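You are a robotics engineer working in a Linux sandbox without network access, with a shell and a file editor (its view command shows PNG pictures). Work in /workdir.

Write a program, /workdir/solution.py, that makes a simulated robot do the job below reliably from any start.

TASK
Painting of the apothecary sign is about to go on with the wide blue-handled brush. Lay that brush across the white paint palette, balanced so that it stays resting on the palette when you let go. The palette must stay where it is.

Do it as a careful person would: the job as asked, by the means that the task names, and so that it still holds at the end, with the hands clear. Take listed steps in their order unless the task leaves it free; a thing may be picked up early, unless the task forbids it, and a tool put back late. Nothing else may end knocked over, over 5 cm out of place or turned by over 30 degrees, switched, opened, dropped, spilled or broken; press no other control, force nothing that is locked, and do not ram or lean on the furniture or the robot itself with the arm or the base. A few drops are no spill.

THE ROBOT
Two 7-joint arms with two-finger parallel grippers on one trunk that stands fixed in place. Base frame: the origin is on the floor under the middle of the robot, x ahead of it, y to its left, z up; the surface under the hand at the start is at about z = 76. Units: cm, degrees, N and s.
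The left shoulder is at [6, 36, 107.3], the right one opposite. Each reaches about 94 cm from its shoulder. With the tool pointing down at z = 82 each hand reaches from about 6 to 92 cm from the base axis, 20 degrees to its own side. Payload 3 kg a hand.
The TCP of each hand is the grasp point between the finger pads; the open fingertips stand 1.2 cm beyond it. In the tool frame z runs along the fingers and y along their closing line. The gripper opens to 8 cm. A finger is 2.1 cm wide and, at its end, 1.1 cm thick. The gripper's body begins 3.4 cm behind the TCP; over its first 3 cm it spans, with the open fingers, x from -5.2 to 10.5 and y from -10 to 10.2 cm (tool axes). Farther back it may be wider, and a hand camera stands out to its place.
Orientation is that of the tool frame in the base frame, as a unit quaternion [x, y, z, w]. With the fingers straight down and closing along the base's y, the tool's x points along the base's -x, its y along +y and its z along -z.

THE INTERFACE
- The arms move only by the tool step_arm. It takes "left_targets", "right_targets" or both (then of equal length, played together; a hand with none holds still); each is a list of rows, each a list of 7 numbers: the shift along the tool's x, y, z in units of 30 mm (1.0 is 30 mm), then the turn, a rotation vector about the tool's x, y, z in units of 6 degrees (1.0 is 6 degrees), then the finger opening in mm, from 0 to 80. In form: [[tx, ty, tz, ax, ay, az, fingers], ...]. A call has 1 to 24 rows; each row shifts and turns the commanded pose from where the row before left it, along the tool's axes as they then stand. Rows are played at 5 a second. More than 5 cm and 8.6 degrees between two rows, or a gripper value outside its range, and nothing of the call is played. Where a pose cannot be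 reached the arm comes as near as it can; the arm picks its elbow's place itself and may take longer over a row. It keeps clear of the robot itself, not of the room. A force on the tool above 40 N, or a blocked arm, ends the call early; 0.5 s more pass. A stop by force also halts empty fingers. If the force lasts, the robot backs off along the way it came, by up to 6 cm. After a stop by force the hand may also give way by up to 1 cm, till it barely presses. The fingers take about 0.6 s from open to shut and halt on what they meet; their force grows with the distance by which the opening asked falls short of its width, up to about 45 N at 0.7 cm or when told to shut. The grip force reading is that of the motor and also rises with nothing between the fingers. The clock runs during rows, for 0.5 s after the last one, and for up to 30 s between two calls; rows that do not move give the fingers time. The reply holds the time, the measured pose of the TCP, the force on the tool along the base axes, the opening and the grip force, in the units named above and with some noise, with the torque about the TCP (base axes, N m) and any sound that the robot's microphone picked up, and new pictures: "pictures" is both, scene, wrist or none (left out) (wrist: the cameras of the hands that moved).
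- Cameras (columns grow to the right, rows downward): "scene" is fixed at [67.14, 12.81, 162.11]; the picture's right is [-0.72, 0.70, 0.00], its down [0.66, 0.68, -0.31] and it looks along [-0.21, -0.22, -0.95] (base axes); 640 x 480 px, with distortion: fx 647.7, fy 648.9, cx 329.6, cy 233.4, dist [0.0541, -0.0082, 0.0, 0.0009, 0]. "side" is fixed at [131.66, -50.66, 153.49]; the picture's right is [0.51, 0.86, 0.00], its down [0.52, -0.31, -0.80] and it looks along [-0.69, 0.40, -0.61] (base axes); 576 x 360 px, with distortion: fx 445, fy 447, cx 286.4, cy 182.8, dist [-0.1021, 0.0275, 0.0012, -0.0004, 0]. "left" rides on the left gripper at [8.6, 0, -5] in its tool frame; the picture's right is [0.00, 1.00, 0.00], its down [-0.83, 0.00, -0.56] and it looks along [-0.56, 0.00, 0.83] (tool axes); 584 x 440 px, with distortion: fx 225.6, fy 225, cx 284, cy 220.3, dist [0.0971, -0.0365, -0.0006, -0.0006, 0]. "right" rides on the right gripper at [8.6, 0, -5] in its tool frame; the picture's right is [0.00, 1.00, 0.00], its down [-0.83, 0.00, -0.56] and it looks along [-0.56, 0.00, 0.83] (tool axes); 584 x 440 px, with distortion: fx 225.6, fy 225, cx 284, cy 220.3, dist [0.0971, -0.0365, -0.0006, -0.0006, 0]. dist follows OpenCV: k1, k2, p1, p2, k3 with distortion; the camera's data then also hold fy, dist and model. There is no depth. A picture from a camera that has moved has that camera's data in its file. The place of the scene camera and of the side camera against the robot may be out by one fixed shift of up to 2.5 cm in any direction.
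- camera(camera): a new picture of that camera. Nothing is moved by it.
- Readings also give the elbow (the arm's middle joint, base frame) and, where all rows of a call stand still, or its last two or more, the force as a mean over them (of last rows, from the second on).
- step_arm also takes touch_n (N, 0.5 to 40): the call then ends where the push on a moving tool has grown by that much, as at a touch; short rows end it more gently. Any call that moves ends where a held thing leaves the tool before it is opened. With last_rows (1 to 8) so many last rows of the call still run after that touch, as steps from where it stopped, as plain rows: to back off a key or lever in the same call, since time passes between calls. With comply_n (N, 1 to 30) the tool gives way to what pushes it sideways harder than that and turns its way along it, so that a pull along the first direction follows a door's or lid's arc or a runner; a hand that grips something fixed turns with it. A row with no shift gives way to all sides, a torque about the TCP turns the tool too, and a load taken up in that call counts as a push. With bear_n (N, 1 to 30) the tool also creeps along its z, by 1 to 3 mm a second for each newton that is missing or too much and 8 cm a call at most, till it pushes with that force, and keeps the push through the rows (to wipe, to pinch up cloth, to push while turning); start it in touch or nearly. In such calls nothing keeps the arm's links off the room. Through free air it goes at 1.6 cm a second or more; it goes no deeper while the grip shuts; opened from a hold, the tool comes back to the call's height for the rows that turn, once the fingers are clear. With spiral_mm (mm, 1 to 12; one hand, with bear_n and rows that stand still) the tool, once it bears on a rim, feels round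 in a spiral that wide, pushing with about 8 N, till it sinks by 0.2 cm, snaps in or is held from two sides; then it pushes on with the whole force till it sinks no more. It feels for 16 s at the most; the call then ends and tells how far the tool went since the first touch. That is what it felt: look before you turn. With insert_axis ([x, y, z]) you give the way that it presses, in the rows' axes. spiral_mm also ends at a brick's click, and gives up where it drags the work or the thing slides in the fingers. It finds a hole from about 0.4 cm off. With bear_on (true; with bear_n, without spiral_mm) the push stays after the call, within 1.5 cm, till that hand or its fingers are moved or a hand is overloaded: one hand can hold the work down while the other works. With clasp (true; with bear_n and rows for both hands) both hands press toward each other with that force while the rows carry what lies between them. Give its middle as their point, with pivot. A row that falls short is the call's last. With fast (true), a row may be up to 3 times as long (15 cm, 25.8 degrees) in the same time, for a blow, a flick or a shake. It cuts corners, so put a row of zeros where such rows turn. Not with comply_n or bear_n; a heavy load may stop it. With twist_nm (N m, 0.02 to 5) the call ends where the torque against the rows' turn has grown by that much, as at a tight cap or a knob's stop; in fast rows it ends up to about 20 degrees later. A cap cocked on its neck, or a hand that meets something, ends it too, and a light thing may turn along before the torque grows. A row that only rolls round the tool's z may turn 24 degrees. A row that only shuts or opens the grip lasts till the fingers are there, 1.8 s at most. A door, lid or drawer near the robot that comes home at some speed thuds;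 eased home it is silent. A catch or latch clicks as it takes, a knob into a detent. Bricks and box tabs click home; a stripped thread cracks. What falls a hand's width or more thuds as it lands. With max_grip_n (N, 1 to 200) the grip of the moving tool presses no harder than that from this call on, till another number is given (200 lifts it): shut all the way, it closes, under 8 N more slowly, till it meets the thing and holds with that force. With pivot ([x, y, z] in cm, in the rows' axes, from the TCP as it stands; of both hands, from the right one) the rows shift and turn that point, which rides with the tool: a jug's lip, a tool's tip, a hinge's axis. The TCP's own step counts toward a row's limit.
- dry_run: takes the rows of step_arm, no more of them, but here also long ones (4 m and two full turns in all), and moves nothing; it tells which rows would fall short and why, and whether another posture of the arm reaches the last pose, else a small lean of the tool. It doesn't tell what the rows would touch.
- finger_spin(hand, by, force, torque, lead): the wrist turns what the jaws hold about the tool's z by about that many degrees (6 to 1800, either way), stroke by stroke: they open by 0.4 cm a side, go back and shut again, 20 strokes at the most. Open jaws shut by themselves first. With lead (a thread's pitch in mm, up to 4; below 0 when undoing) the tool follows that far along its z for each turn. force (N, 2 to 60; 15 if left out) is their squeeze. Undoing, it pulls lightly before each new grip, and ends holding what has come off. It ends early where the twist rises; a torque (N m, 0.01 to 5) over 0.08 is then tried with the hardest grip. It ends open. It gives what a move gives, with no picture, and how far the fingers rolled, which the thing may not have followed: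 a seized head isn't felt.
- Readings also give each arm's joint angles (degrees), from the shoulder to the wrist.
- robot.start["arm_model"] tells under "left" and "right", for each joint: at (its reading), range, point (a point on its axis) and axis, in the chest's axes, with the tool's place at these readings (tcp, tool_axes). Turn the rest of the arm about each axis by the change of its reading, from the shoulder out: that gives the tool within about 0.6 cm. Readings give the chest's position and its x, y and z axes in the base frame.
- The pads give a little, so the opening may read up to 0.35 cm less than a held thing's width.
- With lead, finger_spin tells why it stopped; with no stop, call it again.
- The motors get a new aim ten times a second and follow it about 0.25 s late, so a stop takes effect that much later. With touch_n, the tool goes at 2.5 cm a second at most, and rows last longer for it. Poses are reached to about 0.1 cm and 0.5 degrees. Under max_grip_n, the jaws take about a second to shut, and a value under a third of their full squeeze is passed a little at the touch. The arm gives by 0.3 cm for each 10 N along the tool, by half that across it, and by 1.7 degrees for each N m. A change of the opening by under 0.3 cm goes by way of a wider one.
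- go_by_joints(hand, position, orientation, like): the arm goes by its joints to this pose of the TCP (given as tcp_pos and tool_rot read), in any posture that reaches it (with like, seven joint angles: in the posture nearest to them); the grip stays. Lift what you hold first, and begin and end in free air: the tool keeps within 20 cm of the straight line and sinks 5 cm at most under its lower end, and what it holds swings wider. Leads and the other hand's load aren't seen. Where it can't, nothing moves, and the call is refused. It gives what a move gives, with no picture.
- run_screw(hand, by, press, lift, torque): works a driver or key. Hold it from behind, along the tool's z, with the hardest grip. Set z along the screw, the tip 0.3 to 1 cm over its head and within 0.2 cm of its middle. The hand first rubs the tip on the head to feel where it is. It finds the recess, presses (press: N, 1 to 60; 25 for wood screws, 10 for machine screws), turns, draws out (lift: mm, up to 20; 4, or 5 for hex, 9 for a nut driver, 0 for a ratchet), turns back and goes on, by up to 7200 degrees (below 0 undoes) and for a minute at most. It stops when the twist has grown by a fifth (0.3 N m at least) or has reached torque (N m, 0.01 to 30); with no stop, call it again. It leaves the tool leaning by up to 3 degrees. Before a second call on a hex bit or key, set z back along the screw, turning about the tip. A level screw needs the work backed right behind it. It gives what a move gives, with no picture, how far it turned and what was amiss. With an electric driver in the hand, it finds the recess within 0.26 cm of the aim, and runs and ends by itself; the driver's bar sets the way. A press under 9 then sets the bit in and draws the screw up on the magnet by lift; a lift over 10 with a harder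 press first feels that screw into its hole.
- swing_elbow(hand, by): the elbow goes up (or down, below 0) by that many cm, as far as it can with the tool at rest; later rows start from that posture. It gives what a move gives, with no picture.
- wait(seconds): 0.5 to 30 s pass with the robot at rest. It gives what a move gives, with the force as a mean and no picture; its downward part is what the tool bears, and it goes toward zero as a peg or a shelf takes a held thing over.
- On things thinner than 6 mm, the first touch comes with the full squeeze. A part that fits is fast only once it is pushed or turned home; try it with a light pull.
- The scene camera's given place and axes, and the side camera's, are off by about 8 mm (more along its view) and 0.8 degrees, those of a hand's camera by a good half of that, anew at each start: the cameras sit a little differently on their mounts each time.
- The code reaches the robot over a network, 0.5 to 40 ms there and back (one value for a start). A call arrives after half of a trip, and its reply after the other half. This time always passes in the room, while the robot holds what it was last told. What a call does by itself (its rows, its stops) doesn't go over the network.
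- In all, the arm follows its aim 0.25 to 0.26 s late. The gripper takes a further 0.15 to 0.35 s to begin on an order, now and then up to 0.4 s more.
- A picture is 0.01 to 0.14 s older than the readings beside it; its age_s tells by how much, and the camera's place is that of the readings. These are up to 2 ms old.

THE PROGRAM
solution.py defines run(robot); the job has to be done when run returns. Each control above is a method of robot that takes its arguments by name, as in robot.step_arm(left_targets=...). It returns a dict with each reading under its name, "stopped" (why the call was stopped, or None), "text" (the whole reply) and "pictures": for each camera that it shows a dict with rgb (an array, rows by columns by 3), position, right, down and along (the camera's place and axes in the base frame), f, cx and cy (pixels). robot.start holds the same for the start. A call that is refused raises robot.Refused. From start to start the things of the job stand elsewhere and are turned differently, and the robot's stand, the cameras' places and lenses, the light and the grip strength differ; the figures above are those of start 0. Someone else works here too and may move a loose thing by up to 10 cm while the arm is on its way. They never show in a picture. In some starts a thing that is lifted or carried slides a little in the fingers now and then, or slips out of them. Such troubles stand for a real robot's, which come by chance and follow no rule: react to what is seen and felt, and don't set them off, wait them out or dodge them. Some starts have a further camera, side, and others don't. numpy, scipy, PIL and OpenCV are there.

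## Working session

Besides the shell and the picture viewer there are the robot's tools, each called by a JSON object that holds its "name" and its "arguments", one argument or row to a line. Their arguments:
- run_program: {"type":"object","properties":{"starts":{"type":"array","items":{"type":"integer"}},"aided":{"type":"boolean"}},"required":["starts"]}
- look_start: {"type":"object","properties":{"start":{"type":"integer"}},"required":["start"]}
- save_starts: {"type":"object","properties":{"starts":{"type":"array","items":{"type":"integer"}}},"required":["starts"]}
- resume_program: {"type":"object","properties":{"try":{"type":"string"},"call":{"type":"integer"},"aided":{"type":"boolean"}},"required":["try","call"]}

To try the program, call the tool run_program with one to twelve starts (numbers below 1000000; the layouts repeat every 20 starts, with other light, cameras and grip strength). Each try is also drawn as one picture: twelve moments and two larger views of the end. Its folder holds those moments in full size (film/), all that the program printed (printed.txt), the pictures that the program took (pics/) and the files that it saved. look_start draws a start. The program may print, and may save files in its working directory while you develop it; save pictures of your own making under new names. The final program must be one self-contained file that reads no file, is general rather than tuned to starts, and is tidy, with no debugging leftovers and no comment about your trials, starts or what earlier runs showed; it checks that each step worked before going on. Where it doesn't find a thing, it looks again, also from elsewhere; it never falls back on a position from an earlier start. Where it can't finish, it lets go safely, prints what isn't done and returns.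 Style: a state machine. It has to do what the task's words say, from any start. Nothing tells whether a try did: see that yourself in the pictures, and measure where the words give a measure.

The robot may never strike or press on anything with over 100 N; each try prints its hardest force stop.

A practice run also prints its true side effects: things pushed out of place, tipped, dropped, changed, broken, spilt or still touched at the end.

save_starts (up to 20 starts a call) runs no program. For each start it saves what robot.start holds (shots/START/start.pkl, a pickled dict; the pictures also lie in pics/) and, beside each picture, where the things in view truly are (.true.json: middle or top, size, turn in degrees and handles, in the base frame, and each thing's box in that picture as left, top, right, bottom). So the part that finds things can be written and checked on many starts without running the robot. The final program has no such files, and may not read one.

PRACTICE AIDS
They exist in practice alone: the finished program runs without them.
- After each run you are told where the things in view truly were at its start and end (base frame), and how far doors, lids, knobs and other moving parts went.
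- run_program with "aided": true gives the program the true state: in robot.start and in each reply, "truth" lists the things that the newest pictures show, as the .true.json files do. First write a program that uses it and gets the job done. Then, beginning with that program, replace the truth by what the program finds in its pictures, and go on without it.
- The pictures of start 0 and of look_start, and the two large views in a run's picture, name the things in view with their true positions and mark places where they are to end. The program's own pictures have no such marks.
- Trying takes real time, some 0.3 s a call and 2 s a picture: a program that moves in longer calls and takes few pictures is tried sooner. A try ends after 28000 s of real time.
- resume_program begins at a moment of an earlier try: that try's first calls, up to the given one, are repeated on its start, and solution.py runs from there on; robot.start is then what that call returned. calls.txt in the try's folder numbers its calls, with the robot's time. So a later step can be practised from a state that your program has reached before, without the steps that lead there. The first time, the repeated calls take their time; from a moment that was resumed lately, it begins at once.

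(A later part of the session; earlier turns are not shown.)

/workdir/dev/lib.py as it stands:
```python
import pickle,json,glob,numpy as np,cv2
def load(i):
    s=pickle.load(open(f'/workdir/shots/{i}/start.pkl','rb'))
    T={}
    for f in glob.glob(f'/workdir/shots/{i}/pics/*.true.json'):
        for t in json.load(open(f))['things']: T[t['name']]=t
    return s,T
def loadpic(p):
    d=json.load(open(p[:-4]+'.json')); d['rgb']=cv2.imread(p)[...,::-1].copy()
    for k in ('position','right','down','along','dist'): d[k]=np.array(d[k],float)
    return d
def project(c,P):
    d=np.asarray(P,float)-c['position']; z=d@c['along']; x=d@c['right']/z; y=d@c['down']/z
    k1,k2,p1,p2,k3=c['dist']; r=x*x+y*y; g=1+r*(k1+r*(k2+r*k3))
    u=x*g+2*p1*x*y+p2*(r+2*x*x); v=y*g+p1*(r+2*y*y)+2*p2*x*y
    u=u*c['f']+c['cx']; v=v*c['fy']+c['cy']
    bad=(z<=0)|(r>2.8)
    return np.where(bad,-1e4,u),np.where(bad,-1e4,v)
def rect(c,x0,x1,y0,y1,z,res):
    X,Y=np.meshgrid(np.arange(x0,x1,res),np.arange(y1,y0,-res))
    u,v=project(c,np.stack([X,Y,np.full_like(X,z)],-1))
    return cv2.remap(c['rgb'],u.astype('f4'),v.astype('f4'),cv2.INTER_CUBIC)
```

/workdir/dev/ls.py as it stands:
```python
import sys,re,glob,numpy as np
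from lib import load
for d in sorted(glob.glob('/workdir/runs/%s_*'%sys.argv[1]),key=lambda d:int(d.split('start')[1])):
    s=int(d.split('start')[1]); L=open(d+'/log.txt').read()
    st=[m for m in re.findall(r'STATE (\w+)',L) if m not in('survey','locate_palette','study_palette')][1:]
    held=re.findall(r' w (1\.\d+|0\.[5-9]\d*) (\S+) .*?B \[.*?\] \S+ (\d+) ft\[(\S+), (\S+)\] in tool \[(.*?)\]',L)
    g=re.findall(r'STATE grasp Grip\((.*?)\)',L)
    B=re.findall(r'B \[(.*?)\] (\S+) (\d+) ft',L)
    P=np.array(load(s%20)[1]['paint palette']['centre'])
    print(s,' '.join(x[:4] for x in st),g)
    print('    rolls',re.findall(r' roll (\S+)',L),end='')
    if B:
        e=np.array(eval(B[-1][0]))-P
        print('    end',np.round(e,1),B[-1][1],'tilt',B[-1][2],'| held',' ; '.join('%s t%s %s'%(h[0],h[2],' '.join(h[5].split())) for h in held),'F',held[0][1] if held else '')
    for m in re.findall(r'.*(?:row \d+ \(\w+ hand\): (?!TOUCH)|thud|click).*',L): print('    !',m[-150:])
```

{"name": "run_program", "arguments": {
  "starts": [21,29,31,33,22,24,26,28,35,37],
  "aided": true
}}

```text
start 21: the program ran to its end; ended at 80 s after 45 calls; force stops 0; side effects: none; picture: runs/018_start21/film.png
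truly, at the start (base frame, cm): varnish brush middle [56.0, -3.5, 76.7], turned -88.0 degrees; paint palette middle [84.3, -8.8, 76.6], turned -90.0 degrees; tube cap middle [59.8, 19.2, 78.4], turned 93.0 degrees; tube cap middle [60.3, 29.5, 78.4], turned 87.0 degrees; lamp black paint tube middle [68.1, 19.6, 77.3], turned 93.0 degrees; tube cap middle [59.3, 36.3, 78.4], turned 92.0 degrees; antique gold paint tube middle [68.6, 29.0, 77.3], turned 87.0 degrees; copper paint tube middle [67.6, 36.6, 77.3], turned 92.0 degrees; tube cap middle [59.8, 45.0, 78.4], turned 90.0 degrees; olive green paint tube middle [68.1, 45.0, 77.3], turned 90.0 degrees; terry rag middle [70.7, -12.0, 76.9]; flat paint brush middle [63.8, -54.6, 76.7], turned 63.0 degrees; apothecary sign middle [78.6, -36.1, 76.6], turned -90.0 degrees; tube cap middle [67.7, -57.5, 78.4], turned 92.0 degrees; felt sheet middle [81.0, -36.7, 76.1]
truly, at the end (base frame, cm): varnish brush middle [84.5, -8.9, 77.9], turned -34.0 degrees; paint palette middle [84.3, -8.8, 76.6], turned -90.0 degrees; tube cap middle [59.8, 45.0, 78.4], turned 90.0 degrees; tube cap middle [59.3, 36.3, 78.4], turned 92.0 degrees; tube cap middle [60.3, 29.5, 78.4], turned 87.0 degrees; copper paint tube middle [67.6, 36.6, 77.3], turned 92.0 degrees; olive green paint tube middle [68.1, 45.0, 77.3], turned 90.0 degrees; flat paint brush middle [63.8, -54.6, 76.7], turned 63.0 degrees; tube cap middle [59.8, 19.2, 78.4], turned 93.0 degrees; antique gold paint tube middle [68.6, 29.0, 77.3], turned 87.0 degrees; tube cap middle [67.7, -57.5, 78.4], turned 92.0 degrees; lamp black paint tube middle [68.1, 19.6, 77.3], turned 93.0 degrees; pearl grey paint tube middle [76.0, -57.3, 77.3], turned 92.0 degrees;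 apothecary sign middle [78.6, -36.1, 76.6], turned -90.0 degrees
Done: the brush rests across the palette.

start 29: the program ran to its end; ended at 170 s after 109 calls; force stops 0; side effects: none; picture: runs/018_start29/film.png
truly, at the start (base frame, cm): varnish brush middle [59.0, 4.0, 76.7], turned -74.0 degrees; paint palette middle [84.3, -8.8, 76.6], turned -90.0 degrees; tube cap middle [59.8, 19.2, 78.4], turned 93.0 degrees; tube cap middle [60.3, 29.5, 78.4], turned 87.0 degrees; tube cap middle [59.3, 36.3, 78.4], turned 92.0 degrees; lamp black paint tube middle [68.1, 19.6, 77.3], turned 93.0 degrees; antique gold paint tube middle [68.6, 29.0, 77.3], turned 87.0 degrees; copper paint tube middle [67.6, 36.6, 77.3], turned 92.0 degrees; tube cap middle [59.8, 45.0, 78.4], turned 90.0 degrees; terry rag middle [70.7, -12.0, 76.9]; olive green paint tube middle [68.1, 45.0, 77.3], turned 90.0 degrees; apothecary sign middle [78.6, -36.1, 76.6], turned -90.0 degrees; flat paint brush middle [63.8, -54.6, 76.7], turned 63.0 degrees; felt sheet middle [81.0, -36.7, 76.1]
truly, at the end (base frame, cm): varnish brush middle [83.5, -8.0, 77.9], turned -35.0 degrees; paint palette middle [84.3, -8.8, 76.6], turned -90.0 degrees; tube cap middle [59.8, 45.0, 78.4], turned 90.0 degrees; tube cap middle [59.3, 36.3, 78.4], turned 92.0 degrees; tube cap middle [60.3, 29.5, 78.4], turned 87.0 degrees; olive green paint tube middle [68.1, 45.0, 77.3], turned 90.0 degrees; copper paint tube middle [67.6, 36.6, 77.3], turned 92.0 degrees; flat paint brush middle [63.8, -54.6, 76.7], turned 63.0 degrees; tube cap middle [59.9, 19.9, 78.4], turned 86.0 degrees; antique gold paint tube middle [68.6, 29.0, 77.3], turned 87.0 degrees; tube cap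 middle [67.7, -57.5, 78.4], turned 92.0 degrees; lamp black paint tube middle [68.2, 19.4, 77.3], turned 86.0 degrees; pearl grey paint tube middle [76.0, -57.3, 77.3], turned 92.0 degrees; apothecary sign middle [78.6, -36.1, 76.6], turned -90.0 degrees
Not done: the brush is not known to rest on the palette; the step 'aim' keeps failing.

start 31: the program ran to its end; ended at 64 s after 33 calls; force stops 0; side effects: none; picture: runs/018_start31/film.png
truly, at the start (base frame, cm): varnish brush middle [58.4, 9.0, 76.7], turned -46.0 degrees; paint palette middle [86.4, -6.2, 76.6], turned -1.0 degrees; tube cap middle [59.8, 24.2, 78.4], turned 93.0 degrees; tube cap middle [60.3, 34.5, 78.4], turned 87.0 degrees; lamp black paint tube middle [68.1, 24.6, 77.3], turned 93.0 degrees; terry rag middle [70.7, -7.0, 76.9]; antique gold paint tube middle [68.6, 34.0, 77.3], turned 87.0 degrees; tube cap middle [59.3, 41.3, 78.4], turned 92.0 degrees; apothecary sign middle [78.6, -31.1, 76.6], turned -90.0 degrees; copper paint tube middle [67.6, 41.6, 77.3], turned 92.0 degrees; felt sheet middle [81.0, -31.7, 76.1]; flat paint brush middle [63.8, -49.6, 76.7], turned 63.0 degrees; tube cap middle [59.8, 50.0, 78.4], turned 90.0 degrees; olive green paint tube middle [68.1, 50.0, 77.3], turned 90.0 degrees; tube cap middle [67.7, -52.5, 78.4], turned 92.0 degrees; pearl grey paint tube middle [76.0, -52.3, 77.3], turned 92.0 degrees
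truly, at the end (base frame, cm): varnish brush middle [86.1, -6.2, 77.9], turned 31.0 degrees; paint palette middle [86.4, -6.2, 76.6], turned -1.0 degrees; tube cap middle [59.3, 41.3, 78.4], turned 92.0 degrees; tube cap middle [59.8, 50.0, 78.4], turned 90.0 degrees; tube cap middle [60.3, 34.5, 78.4], turned 87.0 degrees; copper paint tube middle [67.6, 41.6, 77.3], turned 92.0 degrees; tube cap middle [59.8, 24.2, 78.4], turned 93.0 degrees; flat paint brush middle [63.8, -49.6, 76.7], turned 63.0 degrees; olive green paint tube middle [68.1, 50.0, 77.3], turned 90.0 degrees; antique gold paint tube middle [68.6, 34.0, 77.3], turned 87.0 degrees; tube cap middle [67.7, -52.5, 78.4], turned 92.0 degrees; lamp black paint tube middle [68.1, 24.6, 77.3], turned 93.0 degrees; pearl grey paint tube middle [76.0, -52.3, 77.3], turned 92.0 degrees
Done: the brush rests across the palette.

start 33: the program ran to its end; ended at 61 s after 33 calls; force stops 0; side effects: none; picture: runs/018_start33/film.png
truly, at the start (base frame, cm): varnish brush middle [61.1, -4.2, 76.7], turned -104.0 degrees; paint palette middle [84.3, -8.8, 76.6], turned -90.0 degrees; tube cap middle [59.8, 19.2, 78.4], turned 93.0 degrees; tube cap middle [60.3, 29.5, 78.4], turned 87.0 degrees; lamp black paint tube middle [68.1, 19.6, 77.3], turned 93.0 degrees; tube cap middle [59.3, 36.3, 78.4], turned 92.0 degrees; antique gold paint tube middle [68.6, 29.0, 77.3], turned 87.0 degrees; copper paint tube middle [67.6, 36.6, 77.3], turned 92.0 degrees; tube cap middle [59.8, 45.0, 78.4], turned 90.0 degrees; terry rag middle [70.7, -12.0, 76.9]; olive green paint tube middle [68.1, 45.0, 77.3], turned 90.0 degrees; apothecary sign middle [78.6, -36.1, 76.6], turned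 -90.0 degrees; flat paint brush middle [63.8, -54.6, 76.7], turned 63.0 degrees; felt sheet middle [81.0, -36.7, 76.1]; tube cap middle [67.7, -57.5, 78.4], turned 92.0 degrees; detail brush middle [88.0, 36.0, 76.3], turned -86.0 degrees
truly, at the end (base frame, cm): varnish brush middle [84.4, -8.8, 77.9], turned -36.0 degrees; paint palette middle [84.3, -8.8, 76.6], turned -90.0 degrees; tube cap middle [59.8, 45.0, 78.4], turned 90.0 degrees; tube cap middle [59.3, 36.3, 78.4], turned 92.0 degrees; tube cap middle [60.3, 29.5, 78.4], turned 87.0 degrees; copper paint tube middle [67.6, 36.6, 77.3], turned 92.0 degrees; olive green paint tube middle [68.1, 45.0, 77.3], turned 90.0 degrees; flat paint brush middle [63.8, -54.6, 76.7], turned 63.0 degrees; tube cap middle [59.8, 19.2, 78.4], turned 93.0 degrees; antique gold paint tube middle [68.6, 29.0, 77.3], turned 87.0 degrees; tube cap middle [67.7, -57.5, 78.4], turned 92.0 degrees; lamp black paint tube middle [68.1, 19.6, 77.3], turned 93.0 degrees; pearl grey paint tube middle [76.0, -57.3, 77.3], turned 92.0 degrees
Done: the brush rests across the palette.

start 22: the program ran to its end; ended at 101 s after 61 calls; force stops 0; side effects: none; picture: runs/018_start22/film.png
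truly, at the start (base frame, cm): varnish brush middle [48.2, -6.9, 76.7], turned -87.0 degrees; paint palette middle [74.3, -13.8, 76.6], turned -90.0 degrees; apothecary sign middle [68.6, -41.1, 76.6], turned -90.0 degrees; lamp black paint tube middle [58.1, 14.6, 77.3], turned 93.0 degrees; antique gold paint tube middle [58.6, 24.0, 77.3], turned 87.0 degrees; tube cap middle [49.8, 14.2, 78.4], turned 93.0 degrees; tube cap middle [50.3, 24.5, 78.4], turned 87.0 degrees; terry rag middle [60.7, -17.0, 76.9]; felt sheet middle [71.0, -41.7, 76.1]; copper paint tube middle [57.6, 31.7, 77.3], turned 92.0 degrees; tube cap middle [49.3, 31.3, 78.4], turned 92.0 degrees; olive green paint tube middle [58.1, 40.0, 77.3], turned 90.0 degrees; tube cap middle [49.8, 40.0, 78.4], turned 90.0 degrees; flat paint brush middle [53.8, -59.6, 76.7], turned 63.0 degrees; detail brush middle [78.0, 31.0, 76.3], turned -86.0 degrees; letter o middle [84.3, -44.1, 76.2], turned -90.0 degrees
truly, at the end (base frame, cm): varnish brush middle [74.4, -14.1, 77.9], turned -40.0 degrees; paint palette middle [74.3, -13.8, 76.6], turned -90.0 degrees; tube cap middle [49.8, 40.0, 78.4], turned 90.0 degrees; tube cap middle [49.3, 31.3, 78.4], turned 92.0 degrees; olive green paint tube middle [58.1, 40.0, 77.3], turned 90.0 degrees; copper paint tube middle [57.6, 31.7, 77.3], turned 92.0 degrees; tube cap middle [50.3, 24.5, 78.4], turned 87.0 degrees; flat paint brush middle [53.8, -59.6, 76.7], turned 63.0 degrees; antique gold paint tube middle [58.6, 24.0, 77.3], turned 87.0 degrees; tube cap middle [57.7, -62.5, 78.4], turned 92.0 degrees; apothecary sign middle [68.6, -41.1, 76.6], turned -90.0 degrees; tube cap middle [49.8, 14.2, 78.4], turned 93.0 degrees; felt sheet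 middle [71.0, -41.7, 76.1]; pearl grey paint tube middle [66.0, -62.3, 77.3], turned 92.0 degrees; lamp black paint tube middle [58.1, 14.6, 77.3], turned 93.0 degrees; terry rag middle [60.7, -17.0, 76.9]
Done: the brush rests across the palette.

start 24: the program ran to its end; ended at 56 s after 32 calls; force stops 0; side effects: none; picture: runs/018_start24/film.png
truly, at the start (base frame, cm): varnish brush middle [53.3, -2.0, 76.7], turned 175.0 degrees; paint palette middle [74.3, -8.8, 76.6], turned -90.0 degrees; terry rag middle [60.7, -12.0, 76.9]; apothecary sign middle [68.6, -36.1, 76.6], turned -90.0 degrees; tube cap middle [49.8, 19.2, 78.4], turned 93.0 degrees; lamp black paint tube middle [58.1, 19.6, 77.3], turned 93.0 degrees; tube cap middle [50.3, 29.5, 78.4], turned 87.0 degrees; antique gold paint tube middle [58.6, 29.0, 77.3], turned 87.0 degrees; felt sheet middle [71.0, -36.7, 76.1]; tube cap middle [49.3, 36.3, 78.4], turned 92.0 degrees; copper paint tube middle [57.6, 36.7, 77.3], turned 92.0 degrees; tube cap middle [49.8, 45.0, 78.4], turned 90.0 degrees; olive green paint tube middle [58.1, 45.0, 77.3], turned 90.0 degrees; flat paint brush middle [53.8, -54.6, 76.7], turned 63.0 degrees; detail brush middle [78.0, 36.0, 76.3], turned -86.0 degrees; lattice medallion middle [87.1, -20.4, 76.2], turned -90.0 degrees
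truly, at the end (base frame, cm): varnish brush middle [74.3, -8.9, 77.9], turned 137.0 degrees; paint palette middle [74.3, -8.8, 76.6], turned -90.0 degrees; tube cap middle [49.8, 45.0, 78.4], turned 90.0 degrees; tube cap middle [49.3, 36.3, 78.4], turned 92.0 degrees; tube cap middle [50.3, 29.5, 78.4], turned 87.0 degrees; olive green paint tube middle [58.1, 45.0, 77.3], turned 90.0 degrees; copper paint tube middle [57.6, 36.7, 77.3], turned 92.0 degrees; flat paint brush middle [53.8, -54.6, 76.7], turned 63.0 degrees; antique gold paint tube middle [58.6, 29.0, 77.3], turned 87.0 degrees; tube cap middle [57.7, -57.5, 78.4], turned 92.0 degrees; tube cap middle [49.8, 19.2, 78.4], turned 93.0 degrees; apothecary sign middle [68.6, -36.1, 76.6], turned -90.0 degrees; pearl grey paint tube middle [66.0, -57.3, 77.3], turned 92.0 degrees; lamp black paint tube middle [58.1, 19.6, 77.3], turned 93.0 degrees; felt sheet middle [71.0, -36.7, 76.1]; terry rag middle [60.7, -12.0, 76.9]
Done: the brush rests across the palette.

start 26: the program ran to its end; ended at 66 s after 34 calls; force stops 0; side effects: none; picture: runs/018_start26/film.png
truly, at the start (base frame, cm): varnish brush middle [48.6, -6.8, 76.7], turned 65.0 degrees; paint palette middle [74.3, -13.8, 76.6], turned -90.0 degrees; lamp black paint tube middle [58.1, 14.6, 77.3], turned 93.0 degrees; tube cap middle [49.8, 14.2, 78.4], turned 93.0 degrees; antique gold paint tube middle [58.6, 24.0, 77.3], turned 87.0 degrees; tube cap middle [50.3, 24.5, 78.4], turned 87.0 degrees; copper paint tube middle [57.6, 31.7, 77.3], turned 92.0 degrees; tube cap middle [49.3, 31.3, 78.4], turned 92.0 degrees; felt scrap middle [79.0, -1.4, 77.2]; terry rag middle [60.7, -17.0, 76.9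]; apothecary sign middle [68.6, -41.1, 76.6], turned -90.0 degrees; felt sheet middle [71.0, -41.7, 76.1]; detail brush middle [78.0, 31.0, 76.3], turned -86.0 degrees; olive green paint tube middle [58.1, 40.0, 77.3], turned 90.0 degrees; tube cap middle [49.8, 40.0, 78.4], turned 90.0 degrees; flat paint brush middle [53.8, -59.6, 76.7], turned 63.0 degrees
truly, at the end (base frame, cm): varnish brush middle [74.3, -13.9, 77.9], turned -40.0 degrees; paint palette middle [74.3, -13.8, 76.6], turned -90.0 degrees; tube cap middle [49.8, 40.0, 78.4], turned 90.0 degrees; tube cap middle [49.3, 31.3, 78.4], turned 92.0 degrees; olive green paint tube middle [58.1, 40.0, 77.3], turned 90.0 degrees; copper paint tube middle [57.6, 31.7, 77.3], turned 92.0 degrees; tube cap middle [50.3, 24.5, 78.4], turned 87.0 degrees; flat paint brush middle [53.8, -59.6, 76.7], turned 63.0 degrees; antique gold paint tube middle [58.6, 24.0, 77.3], turned 87.0 degrees; tube cap middle [57.7, -62.5, 78.4], turned 92.0 degrees; apothecary sign middle [68.6, -41.1, 76.6], turned -90.0 degrees; tube cap middle [49.8, 14.2, 78.4], turned 93.0 degrees; felt sheet middle [71.0, -41.7, 76.1]; pearl grey paint tube middle [66.0, -62.3, 77.3], turned 92.0 degrees; lamp black paint tube middle [58.1, 14.6, 77.3], turned 93.0 degrees; terry rag middle [60.7, -17.0, 76.9]
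Done: the brush rests across the palette.

start 28: the program ran to its end; ended at 62 s after 33 calls; force stops 0; side effects: none; picture: runs/018_start28/film.png
truly, at the start (base frame, cm): varnish brush middle [55.4, -3.8, 76.7], turned 11.0 degrees; paint palette middle [81.0, -15.4, 76.6], turned 85.0 degrees; lamp black paint tube middle [63.1, 14.6, 77.3], turned 93.0 degrees; antique gold paint tube middle [63.6, 24.0, 77.3], turned 87.0 degrees; tube cap middle [54.8, 14.2, 78.4], turned 93.0 degrees; tube cap middle [55.3, 24.5, 78.4], turned 87.0 degrees; copper paint tube middle [62.6, 31.7, 77.3], turned 92.0 degrees; tube cap middle [54.3, 31.3, 78.4], turned 92.0 degrees; terry rag middle [65.7, -17.0, 76.9]; detail brush middle [83.0, 31.0, 76.3], turned -86.0 degrees; olive green paint tube middle [63.1, 40.0, 77.3], turned 90.0 degrees; apothecary sign middle [73.6, -41.1, 76.6], turned -90.0 degrees; felt scrap middle [84.0, -1.4, 77.2]; tube cap middle [54.8, 40.0, 78.4], turned 90.0 degrees; felt sheet middle [76.0, -41.7, 76.1]; mixing cup middle [97.0, 15.0, 79.5], turned -90.0 degrees
truly, at the end (base frame, cm): varnish brush middle [81.1, -15.4, 77.9], turned -40.0 degrees; paint palette middle [81.0, -15.4, 76.6], turned 85.0 degrees; tube cap middle [54.8, 40.0, 78.4], turned 90.0 degrees; tube cap middle [54.3, 31.3, 78.4], turned 92.0 degrees; olive green paint tube middle [63.1, 40.0, 77.3], turned 90.0 degrees; tube cap middle [55.3, 24.5, 78.4], turned 87.0 degrees; copper paint tube middle [62.6, 31.7, 77.3], turned 92.0 degrees; flat paint brush middle [58.8, -59.6, 76.7], turned 63.0 degrees; antique gold paint tube middle [63.6, 24.0, 77.3], turned 87.0 degrees; tube cap middle [62.7, -62.5, 78.4], turned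 92.0 degrees; tube cap middle [54.8, 14.2, 78.4], turned 93.0 degrees; apothecary sign middle [73.6, -41.1, 76.6], turned -90.0 degrees; lamp black paint tube middle [63.1, 14.6, 77.3], turned 93.0 degrees; pearl grey paint tube middle [71.0, -62.3, 77.3], turned 92.0 degrees; felt sheet middle [76.0, -41.7, 76.1]; terry rag middle [65.7, -17.0, 76.9]
Done: the brush rests across the palette.

start 35: the program ran to its end; ended at 58 s after 33 calls; force stops 0; side effects: none; picture: runs/018_start35/film.png
truly, at the start (base frame, cm): varnish brush middle [62.6, 8.5, 76.7], turned -171.0 degrees; paint palette middle [79.3, -3.8, 76.6], turned -90.0 degrees; tube cap middle [54.8, 24.2, 78.4], turned 93.0 degrees; lamp black paint tube middle [63.1, 24.6, 77.3], turned 93.0 degrees; tube cap middle [55.3, 34.5, 78.4], turned 87.0 degrees; terry rag middle [65.7, -7.0, 76.9]; antique gold paint tube middle [63.6, 34.0, 77.3], turned 87.0 degrees; tube cap middle [54.3, 41.3, 78.4], turned 92.0 degrees; apothecary sign middle [73.6, -31.1, 76.6], turned -90.0 degrees; copper paint tube middle [62.6, 41.7, 77.3], turned 92.0 degrees; felt sheet middle [76.0, -31.7, 76.1]; tube cap middle [54.8, 50.0, 78.4], turned 90.0 degrees; flat paint brush middle [58.8, -49.6, 76.7], turned 63.0 degrees; olive green paint tube middle [63.1, 50.0, 77.3], turned 90.0 degrees; lattice medallion middle [92.1, -15.4, 76.2], turned -90.0 degrees; tube cap middle [62.7, -52.5, 78.4], turned 92.0 degrees
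truly, at the end (base frame, cm): varnish brush middle [79.0, -3.6, 77.9], turned -39.0 degrees; paint palette middle [79.3, -3.8, 76.6], turned -90.0 degrees; tube cap middle [54.3, 41.3, 78.4], turned 92.0 degrees; tube cap middle [55.3, 34.5, 78.4], turned 87.0 degrees; tube cap middle [54.8, 50.0, 78.4], turned 90.0 degrees; copper paint tube middle [62.6, 41.7, 77.3], turned 92.0 degrees; flat paint brush middle [58.8, -49.6, 76.7], turned 63.0 degrees; tube cap middle [54.8, 24.2, 78.4], turned 93.0 degrees; olive green paint tube middle [63.1, 50.0, 77.3], turned 90.0 degrees; antique gold paint tube middle [63.6, 34.0, 77.3], turned 87.0 degrees; tube cap middle [62.7, -52.5, 78.4], turned 92.0 degrees; lamp black paint tube middle [63.1, 24.6, 77.3], turned 93.0 degrees; pearl grey paint tube middle [71.0, -52.3, 77.3], turned 92.0 degrees; apothecary sign middle [73.6, -31.1, 76.6], turned -90.0 degrees
Done: the brush rests across the palette.

start 37: the program ran to its end; ended at 54 s after 31 calls; force stops 0; side effects: none; picture: runs/018_start37/film.png
truly, at the start (base frame, cm): varnish brush middle [59.9, 6.9, 76.7], turned -178.0 degrees; paint palette middle [79.2, -10.5, 76.6], turned 173.0 degrees; apothecary sign middle [73.6, -36.1, 76.6], turned -90.0 degrees; tube cap middle [55.3, 29.5, 78.4], turned 87.0 degrees; felt sheet middle [76.0, -36.7, 76.1]; terry rag middle [65.7, -12.0, 76.9]; tube cap middle [54.8, 19.2, 78.4], turned 93.0 degrees; tube cap middle [54.3, 36.3, 78.4], turned 92.0 degrees; antique gold paint tube middle [63.6, 29.0, 77.3], turned 87.0 degrees; flat paint brush middle [58.8, -54.6, 76.7], turned 63.0 degrees; lamp black paint tube middle [63.1, 19.6, 77.3], turned 93.0 degrees; copper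 paint tube middle [62.6, 36.7, 77.3], turned 92.0 degrees; tube cap middle [54.8, 45.0, 78.4], turned 90.0 degrees; tube cap middle [62.7, -57.5, 78.4], turned 92.0 degrees; olive green paint tube middle [63.1, 45.0, 77.3], turned 90.0 degrees; pearl grey paint tube middle [71.0, -57.3, 77.3], turned 92.0 degrees
truly, at the end (base frame, cm): varnish brush middle [79.3, -10.1, 77.9], turned -141.0 degrees; paint palette middle [79.2, -10.5, 76.6], turned 173.0 degrees; tube cap middle [54.8, 45.0, 78.4], turned 90.0 degrees; tube cap middle [54.3, 36.3, 78.4], turned 92.0 degrees; tube cap middle [55.3, 29.5, 78.4], turned 87.0 degrees; olive green paint tube middle [63.1, 45.0, 77.3], turned 90.0 degrees; copper paint tube middle [62.6, 36.7, 77.3], turned 92.0 degrees; flat paint brush middle [58.8, -54.6, 76.7], turned 63.0 degrees; antique gold paint tube middle [63.6, 29.0, 77.3], turned 87.0 degrees; tube cap middle [62.7, -57.5, 78.4], turned 92.0 degrees; tube cap middle [54.8, 19.2, 78.4], turned 93.0 degrees; lamp black paint tube middle [63.1, 19.6, 77.3], turned 93.0 degrees; apothecary sign middle [73.6, -36.1, 76.6], turned -90.0 degrees; pearl grey paint tube middle [71.0, -57.3, 77.3], turned 92.0 degrees; felt sheet middle [76.0, -36.7, 76.1]
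Done: the brush rests across the palette.
```

```bash
cd /workdir/dev; python3 ls.py 018 | cut -c1-330; cut -c1-190 ../runs/018_start29/log.txt
```

```text
21 aim reac retr aim aim reac gras lift carr line lowe chec fini ['-3.00 l12']
    rolls []    end [ 0.2 -0.1  1.3] -34.0 tilt 36 | held 1.26 t1 2.7 -0. 1.5 ; 1.26 t1 2.8 -0. 1.6 ; 1.26 t1 2.8 -0. 1.5 ; 1.24 t25 2.7 -0.1 1.6 F 35.9
22 aim reac gras lift reco aim reac retr aim aim reac gras lift carr line lowe chec fini ['-2.00 l0', '-1.00 l0']
    rolls []    end [ 0.1 -0.3  1.3] -40.0 tilt 36 | held 1.26 t1 1.9 0. 0.7 ; 1.27 t1 1.1 0. 0.7 ; 1.27 t1 1.1 0. 0.7 ; 1.27 t1 1.1 0. 0.7 ; 1.28 t19 1.1 0. 0.7 F 41.6
    ! ] q7 -49.0 w 0.02 33.3 fz 0.1 | B [48.4, -6.3, 76.7] -86.0 0 ft[76.0, 77.4] in tool [ 1.4 -0.1  7.8] row 8 (right hand): the held thing left the tool 
24 aim reac gras lift carr line lowe chec fini ['-1.00 l0']
    rolls []    end [ 0.  -0.1  1.3] 137.0 tilt 0 | held 1.31 t2 1. -0.1 0.7 ; 1.31 t2 1. 0. 0.7 ; 1.31 t2 1. 0. 0.6 ; 1.31 t2 0.9 -0. 0.6 F 23.5
26 aim reac gras lift carr line lowe chec fini ['-2.00 l0']
    rolls []    end [ 0.  -0.1  1.3] -40.0 tilt 0 | held 1.29 t1 1.9 0. 0.7 ; 1.29 t1 1.9 0.1 0.7 ; 1.28 t1 1.8 0. 0.8 ; 1.28 t1 1.9 -0.1 0.7 F 19.6
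28 aim reac gras lift carr line lowe chec fini ['-2.00 l0']
    rolls []    end [0.1 0.  1.3] -40.0 tilt 0 | held 1.26 t0 2.2 0. 0.7 ; 1.26 t0 2.2 0. 0.8 ; 1.26 t1 2.3 -0. 0.7 ; 1.26 t1 2.2 0. 0.7 F 39.6
29 aim reac retr aim aim reac gras lift reco aim reac gras retr aim reac gras lift carr line lowe chec aim aim aim aim aim aim aim aim aim let_ ['-3.00 l15', '-3.00 l12', '-3.00 l9']
    rolls []    end [-0.8  0.8  1.3] -35.0 tilt 35 | held 1.28 t0 2.8 -0.1 1.8 ; 1.28 t0 3. 0. 1.3 ; 1.28 t0 3. -0. 1.3 ; 1.25 t19 2.9 0. 1.4 ; 1.25 t19 3. -0.1 1.4 F 23.1
    ! .41] q7 -46.5 w 0.01 17.9 fz 0.1 | B [58.1, 13.1, 76.7] -73.0 0 ft[76.0, 77.4] in tool [0.5 0.3 8.1] row 8 (right hand): the held thing left the tool 
31 aim reac gras lift carr line lowe chec fini ['-3.00 l12']
    rolls []    end [-0.3  0.   1.3] 31.0 tilt 0 | held 1.29 t0 2.6 0. 1.5 ; 1.29 t0 2.6 -0. 1.6 ; 1.29 t1 2.6 0. 1.6 ; 1.29 t0 2.6 -0. 1.6 F 29.8
33 aim reac gras lift carr line lowe chec fini ['-3.00 l15']
    rolls []    end [0.1 0.  1.3] -36.0 tilt 0 | held 1.25 t1 3. 0.1 1.8 ; 1.25 t0 3. 0.1 1.8 ; 1.25 t1 3. 0. 1.8 ; 1.25 t0 3. 0.1 1.8 F 38.2
35 aim reac gras lift carr line lowe chec fini ['-2.00 l0']
    rolls []    end [-0.3  0.2  1.3] -39.0 tilt 0 | held 1.27 t1 2. -0. 0.8 ; 1.27 t1 2. 0.1 0.8 ; 1.26 t1 2. 0. 0.8 ; 1.26 t1 2. -0. 0.8 F 39.2
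37 aim reac gras lift carr line lowe chec fini ['-1.00 l0']
    rolls []    end [0.1 0.4 1.3] -141.0 tilt 0 | held 1.29 t1 0.9 -0. 0.8 ; 1.29 t1 0.9 0. 0.8 ; 1.29 t1 0.9 -0. 0.8 ; 1.29 t1 0.9 0. 0.8 F 34.9
STATE survey None None
STATE locate_palette None None
  #1 camera {'camera': 'scene'} | B [59.0, 4.0, 76.7] -74.0 0 ft[76.0, 77.4]
       find_palette Pal(82.8 -5.7 y-36)
  #2 4.1 l [52.88, 22.05, 106.03] q7 15.6 w 8.01 0.1 fz 0.8   
  #4 6.6 l [44.12, 42.12, 105.8] q7 -5.6 w 8.01 0.1 fz -0.3   
STATE locate_brush None None
  #5 camera {'camera': 'scene'} | B [59.0, 4.0, 76.7] -74.0 0 ft[76.0, 77.4]
       sight_brush Sight(L11.7 b1)
       fit_brush Brush(57.0 7.7 76.7 y-74 p0.0) 0.14
STATE study_palette None None
  #7 10.2 r [78.95, -7.3, 98.14] q7 2.5 w 8.04 0.1 fz -0.3 | B [59.0, 4.0, 76.7] -74.0 0 ft[76.0, 77.4] in tool [14.3 17.8 21.5]  
       find_palette Pal(84.5 -8.9 y-35)
STATE aim None None
  #9 15.0 r [49.22, 2.11, 95.67] q7 -57.4 w 8.04 0.1 fz -0.2 | B [59.0, 4.0, 76.7] -74.0 0 ft[76.0, 77.4] in tool [ 0.8 -9.8 19. ]  
       sight_brush Sight(L11.1 b1)
       fit_brush Brush(59.1 4.2 76.7 y-74 p0.0) 0.06
  #10 17.1 r [59.54, 1.93, 85.56] q7 -58.4 w 8.04 0.2 fz -0.2 | B [59.0, 4.0, 76.7] -74.0 0 ft[76.0, 77.4] in tool [-2.2 -0.   8.9]  
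       sight_brush Sight(L10.9 b1)
       fit_brush Brush(59.1 4.2 76.7 y-74 p0.1) 0.05
       fit_brush Brush(59.1 4.1 76.7 y-74 p0.0) 0.02
       lying_brush Brush(59.1 4.1 76.7 y-74 p0.0)
  #12 19.6 r [58.07, 7.12, 81.65] q7 -46.2 w 2.58 0.0 fz 0.6   
STATE reach_down Grip(-3.00 l15) None
  #13 22.6 r [58.21, 7.2, 78.6] q7 -45.5 w 2.58 0.0 fz 1.0  row 13 (right hand): TOUCH 
  #14 23.7 r [58.21, 7.16, 78.75] q7 -45.5 w 2.58 0.1 fz 0.8   
  #15 camera {'camera': 'right'} | B [58.6, 12.7, 76.7] -74.0 0 ft[76.0, 77.4]
       track_brush None
STATE retry Grip(-3.00 l15) None
  #16 24.8 r [58.21, 7.16, 78.75] q7 -45.5 w 2.58 0.0 fz 0.4   
  #17 26.5 r [58.1, 7.15, 84.55] q7 -47.2 w 2.58 0.0 fz -0.2   
STATE aim Grip(-3.00 l15) None
  #18 28.2 r [58.07, 7.29, 96.09] q7 -51.4 w 7.99 0.0 fz -0.4   
  #20 30.1 r [51.47, -1.56, 95.87] q7 -63.5 w 7.99 0.0 fz -0.3 | B [58.6, 12.7, 76.7] -74.0 0 ft[76.0, 77.4] in tool [-11.9 -10.7  19.2]  
       sight_brush Sight(L10.5 b1)
       fit_brush Brush(58.7 12.9 76.7 y-74 p0.0) 0.11
STATE aim Grip(-3.00 l15) None
  #22 32.1 r [50.83, 7.04, 96.03] q7 -55.1 w 7.99 0.0 fz 0.5 | B [58.6, 12.7, 76.7] -74.0 0 ft[76.0, 77.4] in tool [-3.2 -9.1 19.3]  
       sight_brush Sight(L11.0 b1)
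       fit_brush Brush(58.7 12.9 76.7 y-74 p0.0) 0.04
  #23 34.4 r [59.39, 10.94, 85.44] q7 -54.7 w 7.99 0.0 fz -0.3 | B [58.6, 12.7, 76.7] -74.0 0 ft[76.0, 77.4] in tool [-1.9  0.3  8.7]  
       sight_brush Sight(L10.7 b1)
       fit_brush Brush(58.7 12.8 76.7 y-74 p0.4) 0.05
       fit_brush Brush(58.7 12.8 76.7 y-74 p0.0) 0.05
       lying_brush Brush(58.7 12.8 76.7 y-74 p0.0)
  #25 37.0 r [57.99, 15.85, 81.84] q7 -46.4 w 2.55 0.1 fz -0.7   
STATE reach_down Grip(-3.00 l15) None
  #26 40.5 r [57.93, 15.7, 78.08] q7 -45.7 w 2.55 0.0 fz 0.3   
  #27 42.6 r [57.89, 15.8, 77.71] q7 -45.7 w 2.57 0.1 fz 0.3   
  #28 camera {'camera': 'right'} | B [58.6, 12.7, 76.7] -74.0 0 ft[76.0, 77.4]
       track_brush Brush(58.6 12.7 76.7 y-74 p0.0)
  #29 43.8 r [57.66, 15.75, 77.69] q7 -45.4 w 2.57 0.0 fz -0.7   
STATE grasp Grip(-3.00 l15) None
  #30 45.3 r [57.66, 15.75, 77.69] q7 -45.4 w 1.28 23.1 fz 0.1 | B [58.6, 12.7, 76.7] -74.0 0 ft[75.9, 77.4] in tool [ 2.8 -0.1  1.8]  
       track_brush Brush(58.6 12.7 76.7 y-74 p0.0)
STATE lift Grip(-3.00 l15) None
  #31 47.6 r [57.66, 15.66, 84.41] q7 -46.5 w 0.01 17.9 fz 0.1 | B [58.1, 13.1, 76.7] -73.0 0 ft[76.0, 77.4] in tool [0.5 0.3 8.1] row 8 (right hand): the held thing left the tool 
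STATE recover Grip(-3.00 l15) None
  #32 49.5 r [57.66, 15.66, 84.41] q7 -46.5 w 2.61 0.0 fz 0.1   
  #33 50.7 r [57.67, 15.66, 84.5] q7 -46.6 w 2.61 0.0 fz 0.2   
  #34 52.4 r [57.65, 15.7, 95.92] q7 -49.5 w 7.99 0.1 fz -0.6 | B [58.1, 13.1, 76.7] -73.0 0 ft[76.0, 77.4] in tool [-2.4  0.3 19.3]  
       sight_brush Sight(L11.1 b1)
       fit_brush Brush(58.2 13.3 76.7 y-73 p0.0) 0.07
STATE aim Grip(-3.00 l15) None
  #36 54.4 r [50.57, 7.33, 96.15] q7 -55.7 w 7.99 0.2 fz -0.1 | B [58.1, 13.1, 76.7] -73.0 0 ft[76.0, 77.4] in tool [-3.5 -8.8 19.5]  
       sight_brush Sight(L10.9 b1)
       fit_brush Brush(58.2 13.3 76.7 y-74 p0.0) 0.05
  #37 56.5 r [58.75, 11.51, 85.33] q7 -56.3 w 7.99 0.0 fz 0.6 | B [58.1, 13.1, 76.7] -73.0 0 ft[76.0, 77.4] in tool [-1.7  0.2  8.6]  
       sight_brush Sight(L10.7 b1)
       fit_brush Brush(58.2 13.3 76.7 y-74 p0.4) 0.06
       fit_brush Brush(58.2 13.3 76.7 y-73 p0.0) 0.04
       lying_brush Brush(58.2 13.3 76.7 y-73 p0.0)
  #39 59.5 r [57.21, 16.09, 81.64] q7 -47.4 w 2.55 0.0 fz 0.2   
STATE reach_down Grip(-3.00 l12) None
  #40 62.7 r [57.33, 16.25, 78.5] q7 -47.1 w 2.55 0.1 fz 0.5  row 13 (right hand): TOUCH 
  #41 63.8 r [57.35, 16.23, 78.69] q7 -47.1 w 2.55 0.1 fz 0.9   
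  #42 camera {'camera': 'right'} | B [58.1, 13.1, 76.7] -73.0 0 ft[76.0, 77.4]
       track_brush Brush(58.1 13.2 76.7 y-73 p0.0)
STATE grasp Grip(-3.00 l12) None
  #43 65.2 r [57.35, 16.23, 78.69] q7 -47.1 w 0.0 17.7 fz 0.5 | B [58.3, 13.2, 76.7] -77.0 0 ft[75.9, 77.5] in tool [ 2.7 -0.1  2.6]  
STATE retry Grip(-3.00 l12) None
  #44 66.7 r [57.35, 16.23, 78.68] q7 -47.1 w 2.58 0.0 fz 0.2   
  #45 68.4 r [57.38, 16.33, 84.54] q7 -48.0 w 2.58 0.0 fz 0.0   
STATE aim Grip(-3.00 l12) None
  #46 70.1 r [57.48, 16.09, 95.99] q7 -50.6 w 8.02 0.1 fz -0.2   
  #48 72.0 r [50.42, 7.72, 96.06] q7 -56.2 w 8.02 0.1 fz 0.0 | B [58.4, 13.2, 76.7] -78.0 0 ft[76.0, 77.4] in tool [-3.  -9.2 19.3]  
       sight_brush Sight(L10.9 b1)
       fit_brush Brush(58.5 13.4 76.7 y-79 p0.0) 0.05
  #49 74.2 r [58.84, 11.34, 85.59] q7 -52.1 w 8.02 0.0 fz -0.4 | B [58.4, 13.2, 76.7] -78.0 0 ft[76.0, 77.4] in tool [-1.9  0.1  8.9]  
       sight_brush Sight(L10.8 b1)
       fit_brush Brush(58.5 13.3 76.7 y-79 p0.5) 0.07
       fit_brush Brush(58.5 13.3 76.7 y-78 p0.0) 0.04
       lying_brush Brush(58.5 13.3 76.7 y-78 p0.0)
  #51 77.6 r [57.82, 16.15, 81.47] q7 -45.6 w 2.55 0.1 fz -0.4   
STATE reach_down Grip(-3.00 l9) None
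  #52 80.9 r [57.9, 16.25, 78.04] q7 -45.3 w 2.55 0.0 fz 0.1   
  #53 84.3 r [57.8, 16.25, 77.35] q7 -45.1 w 2.55 0.0 fz 0.6  row 14 (right hand): TOUCH 
  #54 85.4 r [57.78, 16.27, 77.54] q7 -45.1 w 2.55 0.0 fz -0.6   
  #55 camera {'camera': 'right'} | B [58.4, 13.2, 76.7] -78.0 0 ft[76.0, 77.4]
       track_brush Brush(58.4 13.3 76.7 y-79 p0.0)
STATE grasp Grip(-3.00 l9) None
  #56 86.9 r [57.78, 16.27, 77.54] q7 -45.1 w 1.28 23.4 fz -0.1 | B [58.4, 13.2, 76.7] -78.0 0 ft[76.0, 77.4] in tool [3.  0.  1.3]  
       track_brush Brush(58.4 13.3 76.7 y-78 p0.0)
STATE lift Grip(-3.00 l9) None
  #57 89.1 r [57.73, 16.27, 84.61] q7 -45.9 w 1.28 23.1 fz -0.3 | B [58.4, 13.2, 83.8] -78.0 0 ft[83.0, 84.5] in tool [ 3.  -0.   1.3]  
STATE carry Grip(-3.00 l9) None
       track_brush Brush(58.4 13.3 76.7 y-78 p0.0)
       update Grip(-3.08 l9)
  #59 93.2 r [77.48, -12.02, 84.43] q7 -111.4 w 1.25 23.0 fz -1.3 | B [80.0, -13.8, 83.5] -35.0 19 ft[82.4, 84.6] in tool [2.9 0.  1.4]  
       find_palette Pal(84.3 -8.9 y-36)
STATE line_up Grip(-3.08 l9) Brush(83.6 -8.3 77.9 y-35 p0.0)
       track_brush Brush(58.4 13.2 76.7 y-78 p0.0)
       update Grip(-3.14 l9)
  #60 95.9 r [81.02, -6.45, 84.34] q7 -112.1 w 1.25 23.1 fz -1.0   
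  #61 98.7 r [80.81, -6.33, 80.05] q7 -111.8 w 1.25 22.9 fz 0.4 | B [83.4, -8.1, 79.1] -35.0 19 ft[78.0, 80.3] in tool [ 3.  -0.1  1.4]  
       track_brush Brush(58.4 13.2 76.7 y-78 p0.0)
       update Grip(-3.13 l9)
STATE lower Grip(-3.14 l9) Brush(83.5 -8.3 77.9 y-36 p0.0)
  #62 102.5 r [80.84, -6.41, 78.86] q7 -111.9 w 1.25 23.0 fz -0.4  row 16 (right hand): TOUCH 
  #63 103.8 r [80.84, -6.41, 78.87] q7 -111.9 w 2.61 0.2 fz -0.1   
  #64 105.5 r [80.85, -6.33, 84.52] q7 -112.2 w 2.61 0.1 fz 0.0   
STATE check Grip(-3.14 l9) Brush(83.5 -8.3 77.9 y-36 p0.0)
  #65 107.2 r [80.68, -6.21, 95.93] q7 -114.2 w 7.92 0.2 fz -0.5   
  #67 109.1 r [81.12, -17.87, 96.06] q7 -124.7 w 7.92 0.1 fz 0.4 | B [83.5, -8.0, 77.9] -35.0 35 ft[76.5, 79.3] in tool [-3.7 -9.4 18.2]  
       sight_brush Sight(L10.9 b1)
       find_palette Pal(84.3 -8.8 y-36)
  #68 112.1 r [80.16, -5.86, 87.47] q7 -93.5 w 7.92 0.0 fz 0.0 | B [83.5, -8.0, 77.9] -35.0 35 ft[76.5, 79.3] in tool [-1.4 -0.2 10.3]  
       sight_brush Sight(L11.2 b1)
       fit_brush Brush(83.5 -8.0 77.9 y-35 p0.0) 0.07
       fit_brush Brush(82.3 -6.4 77.9 y-31 p0.0) 1.50
       fit_brush Brush(82.9 -7.5 78.7 y-38 p14.7) 1.39
STATE aim Grip(-3.14 l9) Brush(83.5 -8.3 77.9 y-36 p0.0)
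  #69 113.9 r [80.24, -5.97, 96.07] q7 -98.0 w 7.92 0.0 fz 1.1   
  #71 115.8 r [81.11, -17.22, 95.9] q7 -124.7 w 7.92 0.0 fz -0.1 | B [83.5, -8.0, 77.9] -35.0 35 ft[76.5, 79.3] in tool [-3.4 -8.9 18. ]  
       sight_brush Sight(L11.5 b1)
       fit_brush Brush(82.2 -5.6 76.7 y-31 p0.0) 1.35
  #72 117.7 r [80.25, -8.07, 85.58] q7 -122.7 w 7.92 0.1 fz 0.1 | B [83.5, -8.0, 77.9] -35.0 35 ft[76.5, 79.3] in tool [ 2.7 -1.8  7.7]  
       sight_brush Sight(L12.1 b1)
       fit_brush Brush(81.9 -4.6 73.9 y-28 p-5.6) 1.44
       lying_brush None
STATE aim Grip(-3.14 l9) Brush(83.5 -8.3 77.9 y-36 p0.0)
  #73 119.5 r [80.24, -8.03, 96.07] q7 -123.6 w 7.92 0.1 fz -0.7   
  #75 121.2 r [80.44, -15.23, 95.95] q7 -127.2 w 7.92 0.1 fz 0.6 | B [83.5, -8.0, 77.9] -35.0 35 ft[76.5, 79.3] in tool [-1.2 -7.7 18.1]  
       sight_brush Sight(L11.5 b1)
       fit_brush Brush(83.4 -7.4 76.7 y-36 p0.0) 0.25
  #76 123.0 r [80.64, -9.97, 85.38] q7 -119.8 w 7.92 0.0 fz -0.9 | B [83.5, -8.0, 77.9] -35.0 35 ft[76.5, 79.3] in tool [ 1.2 -3.3  7.5]  
       sight_brush Sight(L12.0 b1)
       fit_brush Brush(82.9 -6.9 77.0 y-37 p8.2) 2.17
       lying_brush None
STATE aim Grip(-3.14 l9) Brush(83.5 -8.3 77.9 y-36 p0.0)
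  #77 125.0 r [80.43, -9.93, 95.96] q7 -120.4 w 7.92 0.1 fz -0.3   
  #79 126.5 r [81.12, -16.75, 95.96] q7 -124.5 w 7.92 0.1 fz -0.1 | B [83.5, -8.0, 77.9] -35.0 35 ft[76.5, 79.3] in tool [-3.1 -8.4 18.1]  
       sight_brush Sight(L11.5 b1)
       fit_brush Brush(82.2 -5.7 76.7 y-31 p0.0) 1.36
  #80 128.3 r [80.31, -8.12, 85.61] q7 -123.0 w 7.92 0.0 fz 0.4 | B [83.5, -8.0, 77.9] -35.0 35 ft[76.5, 79.3] in tool [ 2.7 -1.8  7.7]  
       sight_brush Sight(L12.0 b1)
       fit_brush Brush(81.9 -4.4 73.6 y-27 p-8.2) 1.47
       lying_brush None
STATE aim Grip(-3.14 l9) Brush(83.5 -8.3 77.9 y-36 p0.0)
  #81 130.1 r [80.3, -8.03, 95.98] q7 -123.7 w 7.92 0.1 fz -0.3   
  #83 131.8 r [80.42, -15.12, 96.0] q7 -127.4 w 7.92 0.1 fz -0.2 | B [83.5, -8.0, 77.9] -35.0 35 ft[76.5, 79.3] in tool [-1.  -7.7 18.1]  
       sight_brush Sight(L11.5 b1)
       fit_brush Brush(83.4 -7.4 76.7 y-36 p0.0) 0.25
  #84 133.6 r [80.82, -10.25, 85.38] q7 -119.9 w 7.92 0.0 fz -0.9 | B [83.5, -8.0, 77.9] -35.0 35 ft[76.5, 79.3] in tool [ 0.9 -3.4  7.5]  
       sight_brush Sight(L12.0 b1)
       fit_brush Brush(83.0 -7.4 77.9 y-38 p12.7) 2.15
       lying_brush None
STATE aim Grip(-3.14 l9) Brush(83.5 -8.3 77.9 y-36 p0.0)
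  #85 135.6 r [80.59, -10.12, 95.97] q7 -120.5 w 7.92 0.0 fz -0.3   
  #87 137.1 r [81.01, -16.49, 95.96] q7 -124.1 w 7.92 0.0 fz 0.0 | B [83.5, -8.0, 77.9] -35.0 35 ft[76.5, 79.3] in tool [-3.  -8.4 18. ]  
       sight_brush Sight(L11.5 b1)
       fit_brush Brush(82.2 -5.7 76.7 y-31 p0.0) 1.38
  #88 139.0 r [80.28, -8.34, 85.58] q7 -123.0 w 7.92 0.1 fz 0.5 | B [83.5, -8.0, 77.9] -35.0 35 ft[76.5, 79.3] in tool [ 2.6 -1.9  7.7]  
       sight_brush Sight(L12.1 b1)
       fit_brush Brush(81.9 -4.3 73.2 y-24 p-15.0) 1.48
       lying_brush None
STATE aim Grip(-3.14 l9) Brush(83.5 -8.3 77.9 y-36 p0.0)
  #89 140.8 r [80.39, -8.14, 96.01] q7 -124.0 w 7.92 0.1 fz 0.0   
  #91 142.5 r [80.39, -15.31, 95.98] q7 -127.5 w 7.92 0.1 fz 0.8 | B [83.5, -8.0, 77.9] -35.0 35 ft[76.5, 79.3] in tool [-1.1 -7.9 18.1]  
       sight_brush Sight(L11.6 b1)
       fit_brush Brush(83.4 -7.4 76.7 y-36 p0.0) 0.24
  #92 144.4 r [80.66, -9.83, 85.67] q7 -119.8 w 7.92 0.0 fz 0.9 | B [83.5, -8.0, 77.9] -35.0 35 ft[76.5, 79.3] in tool [ 1.3 -3.2  7.8]  
       sight_brush Sight(L12.0 b1)
       fit_brush Brush(82.8 -6.6 76.5 y-35 p5.2) 2.15
       lying_brush None
STATE aim Grip(-3.14 l9) Brush(83.5 -8.3 77.9 y-36 p0.0)
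  #93 146.2 r [80.75, -9.92, 96.02] q7 -120.7 w 7.92 0.0 fz 0.0   
  #95 147.7 r [80.98, -16.76, 96.09] q7 -124.4 w 7.92 0.0 fz 0.5 | B [83.5, -8.0, 77.9] -35.0 35 ft[76.5, 79.3] in tool [-3.1 -8.6 18.2]  
       sight_brush Sight(L11.5 b1)
       fit_brush Brush(82.3 -5.7 76.7 y-31 p0.0) 1.38
  #96 149.6 r [80.06, -8.13, 85.29] q7 -122.4 w 7.92 0.1 fz -0.2 | B [83.5, -8.0, 77.9] -35.0 35 ft[76.5, 79.3] in tool [ 2.9 -1.9  7.4]  
       sight_brush Sight(L12.1 b0)
       fit_brush Brush(83.2 -7.8 79.0 y-39 p17.5) 1.54
       lying_brush None
STATE aim Grip(-3.14 l9) Brush(83.5 -8.3 77.9 y-36 p0.0)
  #97 151.6 r [80.19, -8.19, 95.97] q7 -123.4 w 7.92 0.1 fz 0.6   
  #99 153.3 r [80.62, -15.22, 96.03] q7 -127.8 w 7.92 0.1 fz -0.4 | B [83.5, -8.0, 77.9] -35.0 35 ft[76.5, 79.3] in tool [-1.3 -7.7 18.1]  
       sight_brush Sight(L11.5 b1)
       fit_brush Brush(83.4 -7.4 76.7 y-36 p0.0) 0.25
  #100 155.2 r [80.91, -9.9, 85.46] q7 -120.0 w 7.92 0.1 fz 0.2 | B [83.5, -8.0, 77.9] -35.0 35 ft[76.5, 79.3] in tool [ 1.  -3.   7.6]  
       sight_brush Sight(L12.0 b1)
       fit_brush Brush(82.9 -7.0 77.3 y-37 p9.6) 2.17
       lying_brush None
STATE aim Grip(-3.14 l9) Brush(83.5 -8.3 77.9 y-36 p0.0)
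  #101 157.2 r [80.72, -9.88, 96.01] q7 -120.6 w 7.92 0.1 fz -0.3   
  #103 158.7 r [81.03, -16.74, 95.89] q7 -124.2 w 7.92 0.0 fz 0.3 | B [83.5, -8.0, 77.9] -35.0 35 ft[76.5, 79.3] in tool [-3.1 -8.6 18. ]  
       sight_brush Sight(L11.5 b1)
       fit_brush Brush(82.2 -5.7 76.7 y-31 p0.0) 1.36
  #104 160.5 r [80.11, -8.25, 85.62] q7 -122.9 w 7.92 0.0 fz -0.1 | B [83.5, -8.0, 77.9] -35.0 35 ft[76.5, 79.3] in tool [ 2.8 -1.9  7.7]  
       sight_brush Sight(L12.1 b1)
       fit_brush Brush(82.0 -4.4 73.4 y-26 p-11.1) 1.46
       lying_brush None
STATE let_go Grip(-3.14 l9) Brush(83.5 -8.3 77.9 y-36 p0.0)
  #105 161.9 r [80.1, -8.24, 85.62] q7 -122.9 w 7.92 0.0 fz -0.2   
  #106 163.1 r [80.09, -8.24, 85.62] q7 -122.9 w 7.92 0.0 fz 0.0   
  #107 165.1 r [79.75, -8.14, 102.6] q7 -126.0 w 7.92 0.0 fz -0.4   
  #109 170.5 r [43.74, -41.75, 105.78] q7 -12.2 w 7.92 0.1 fz 0.4   
```

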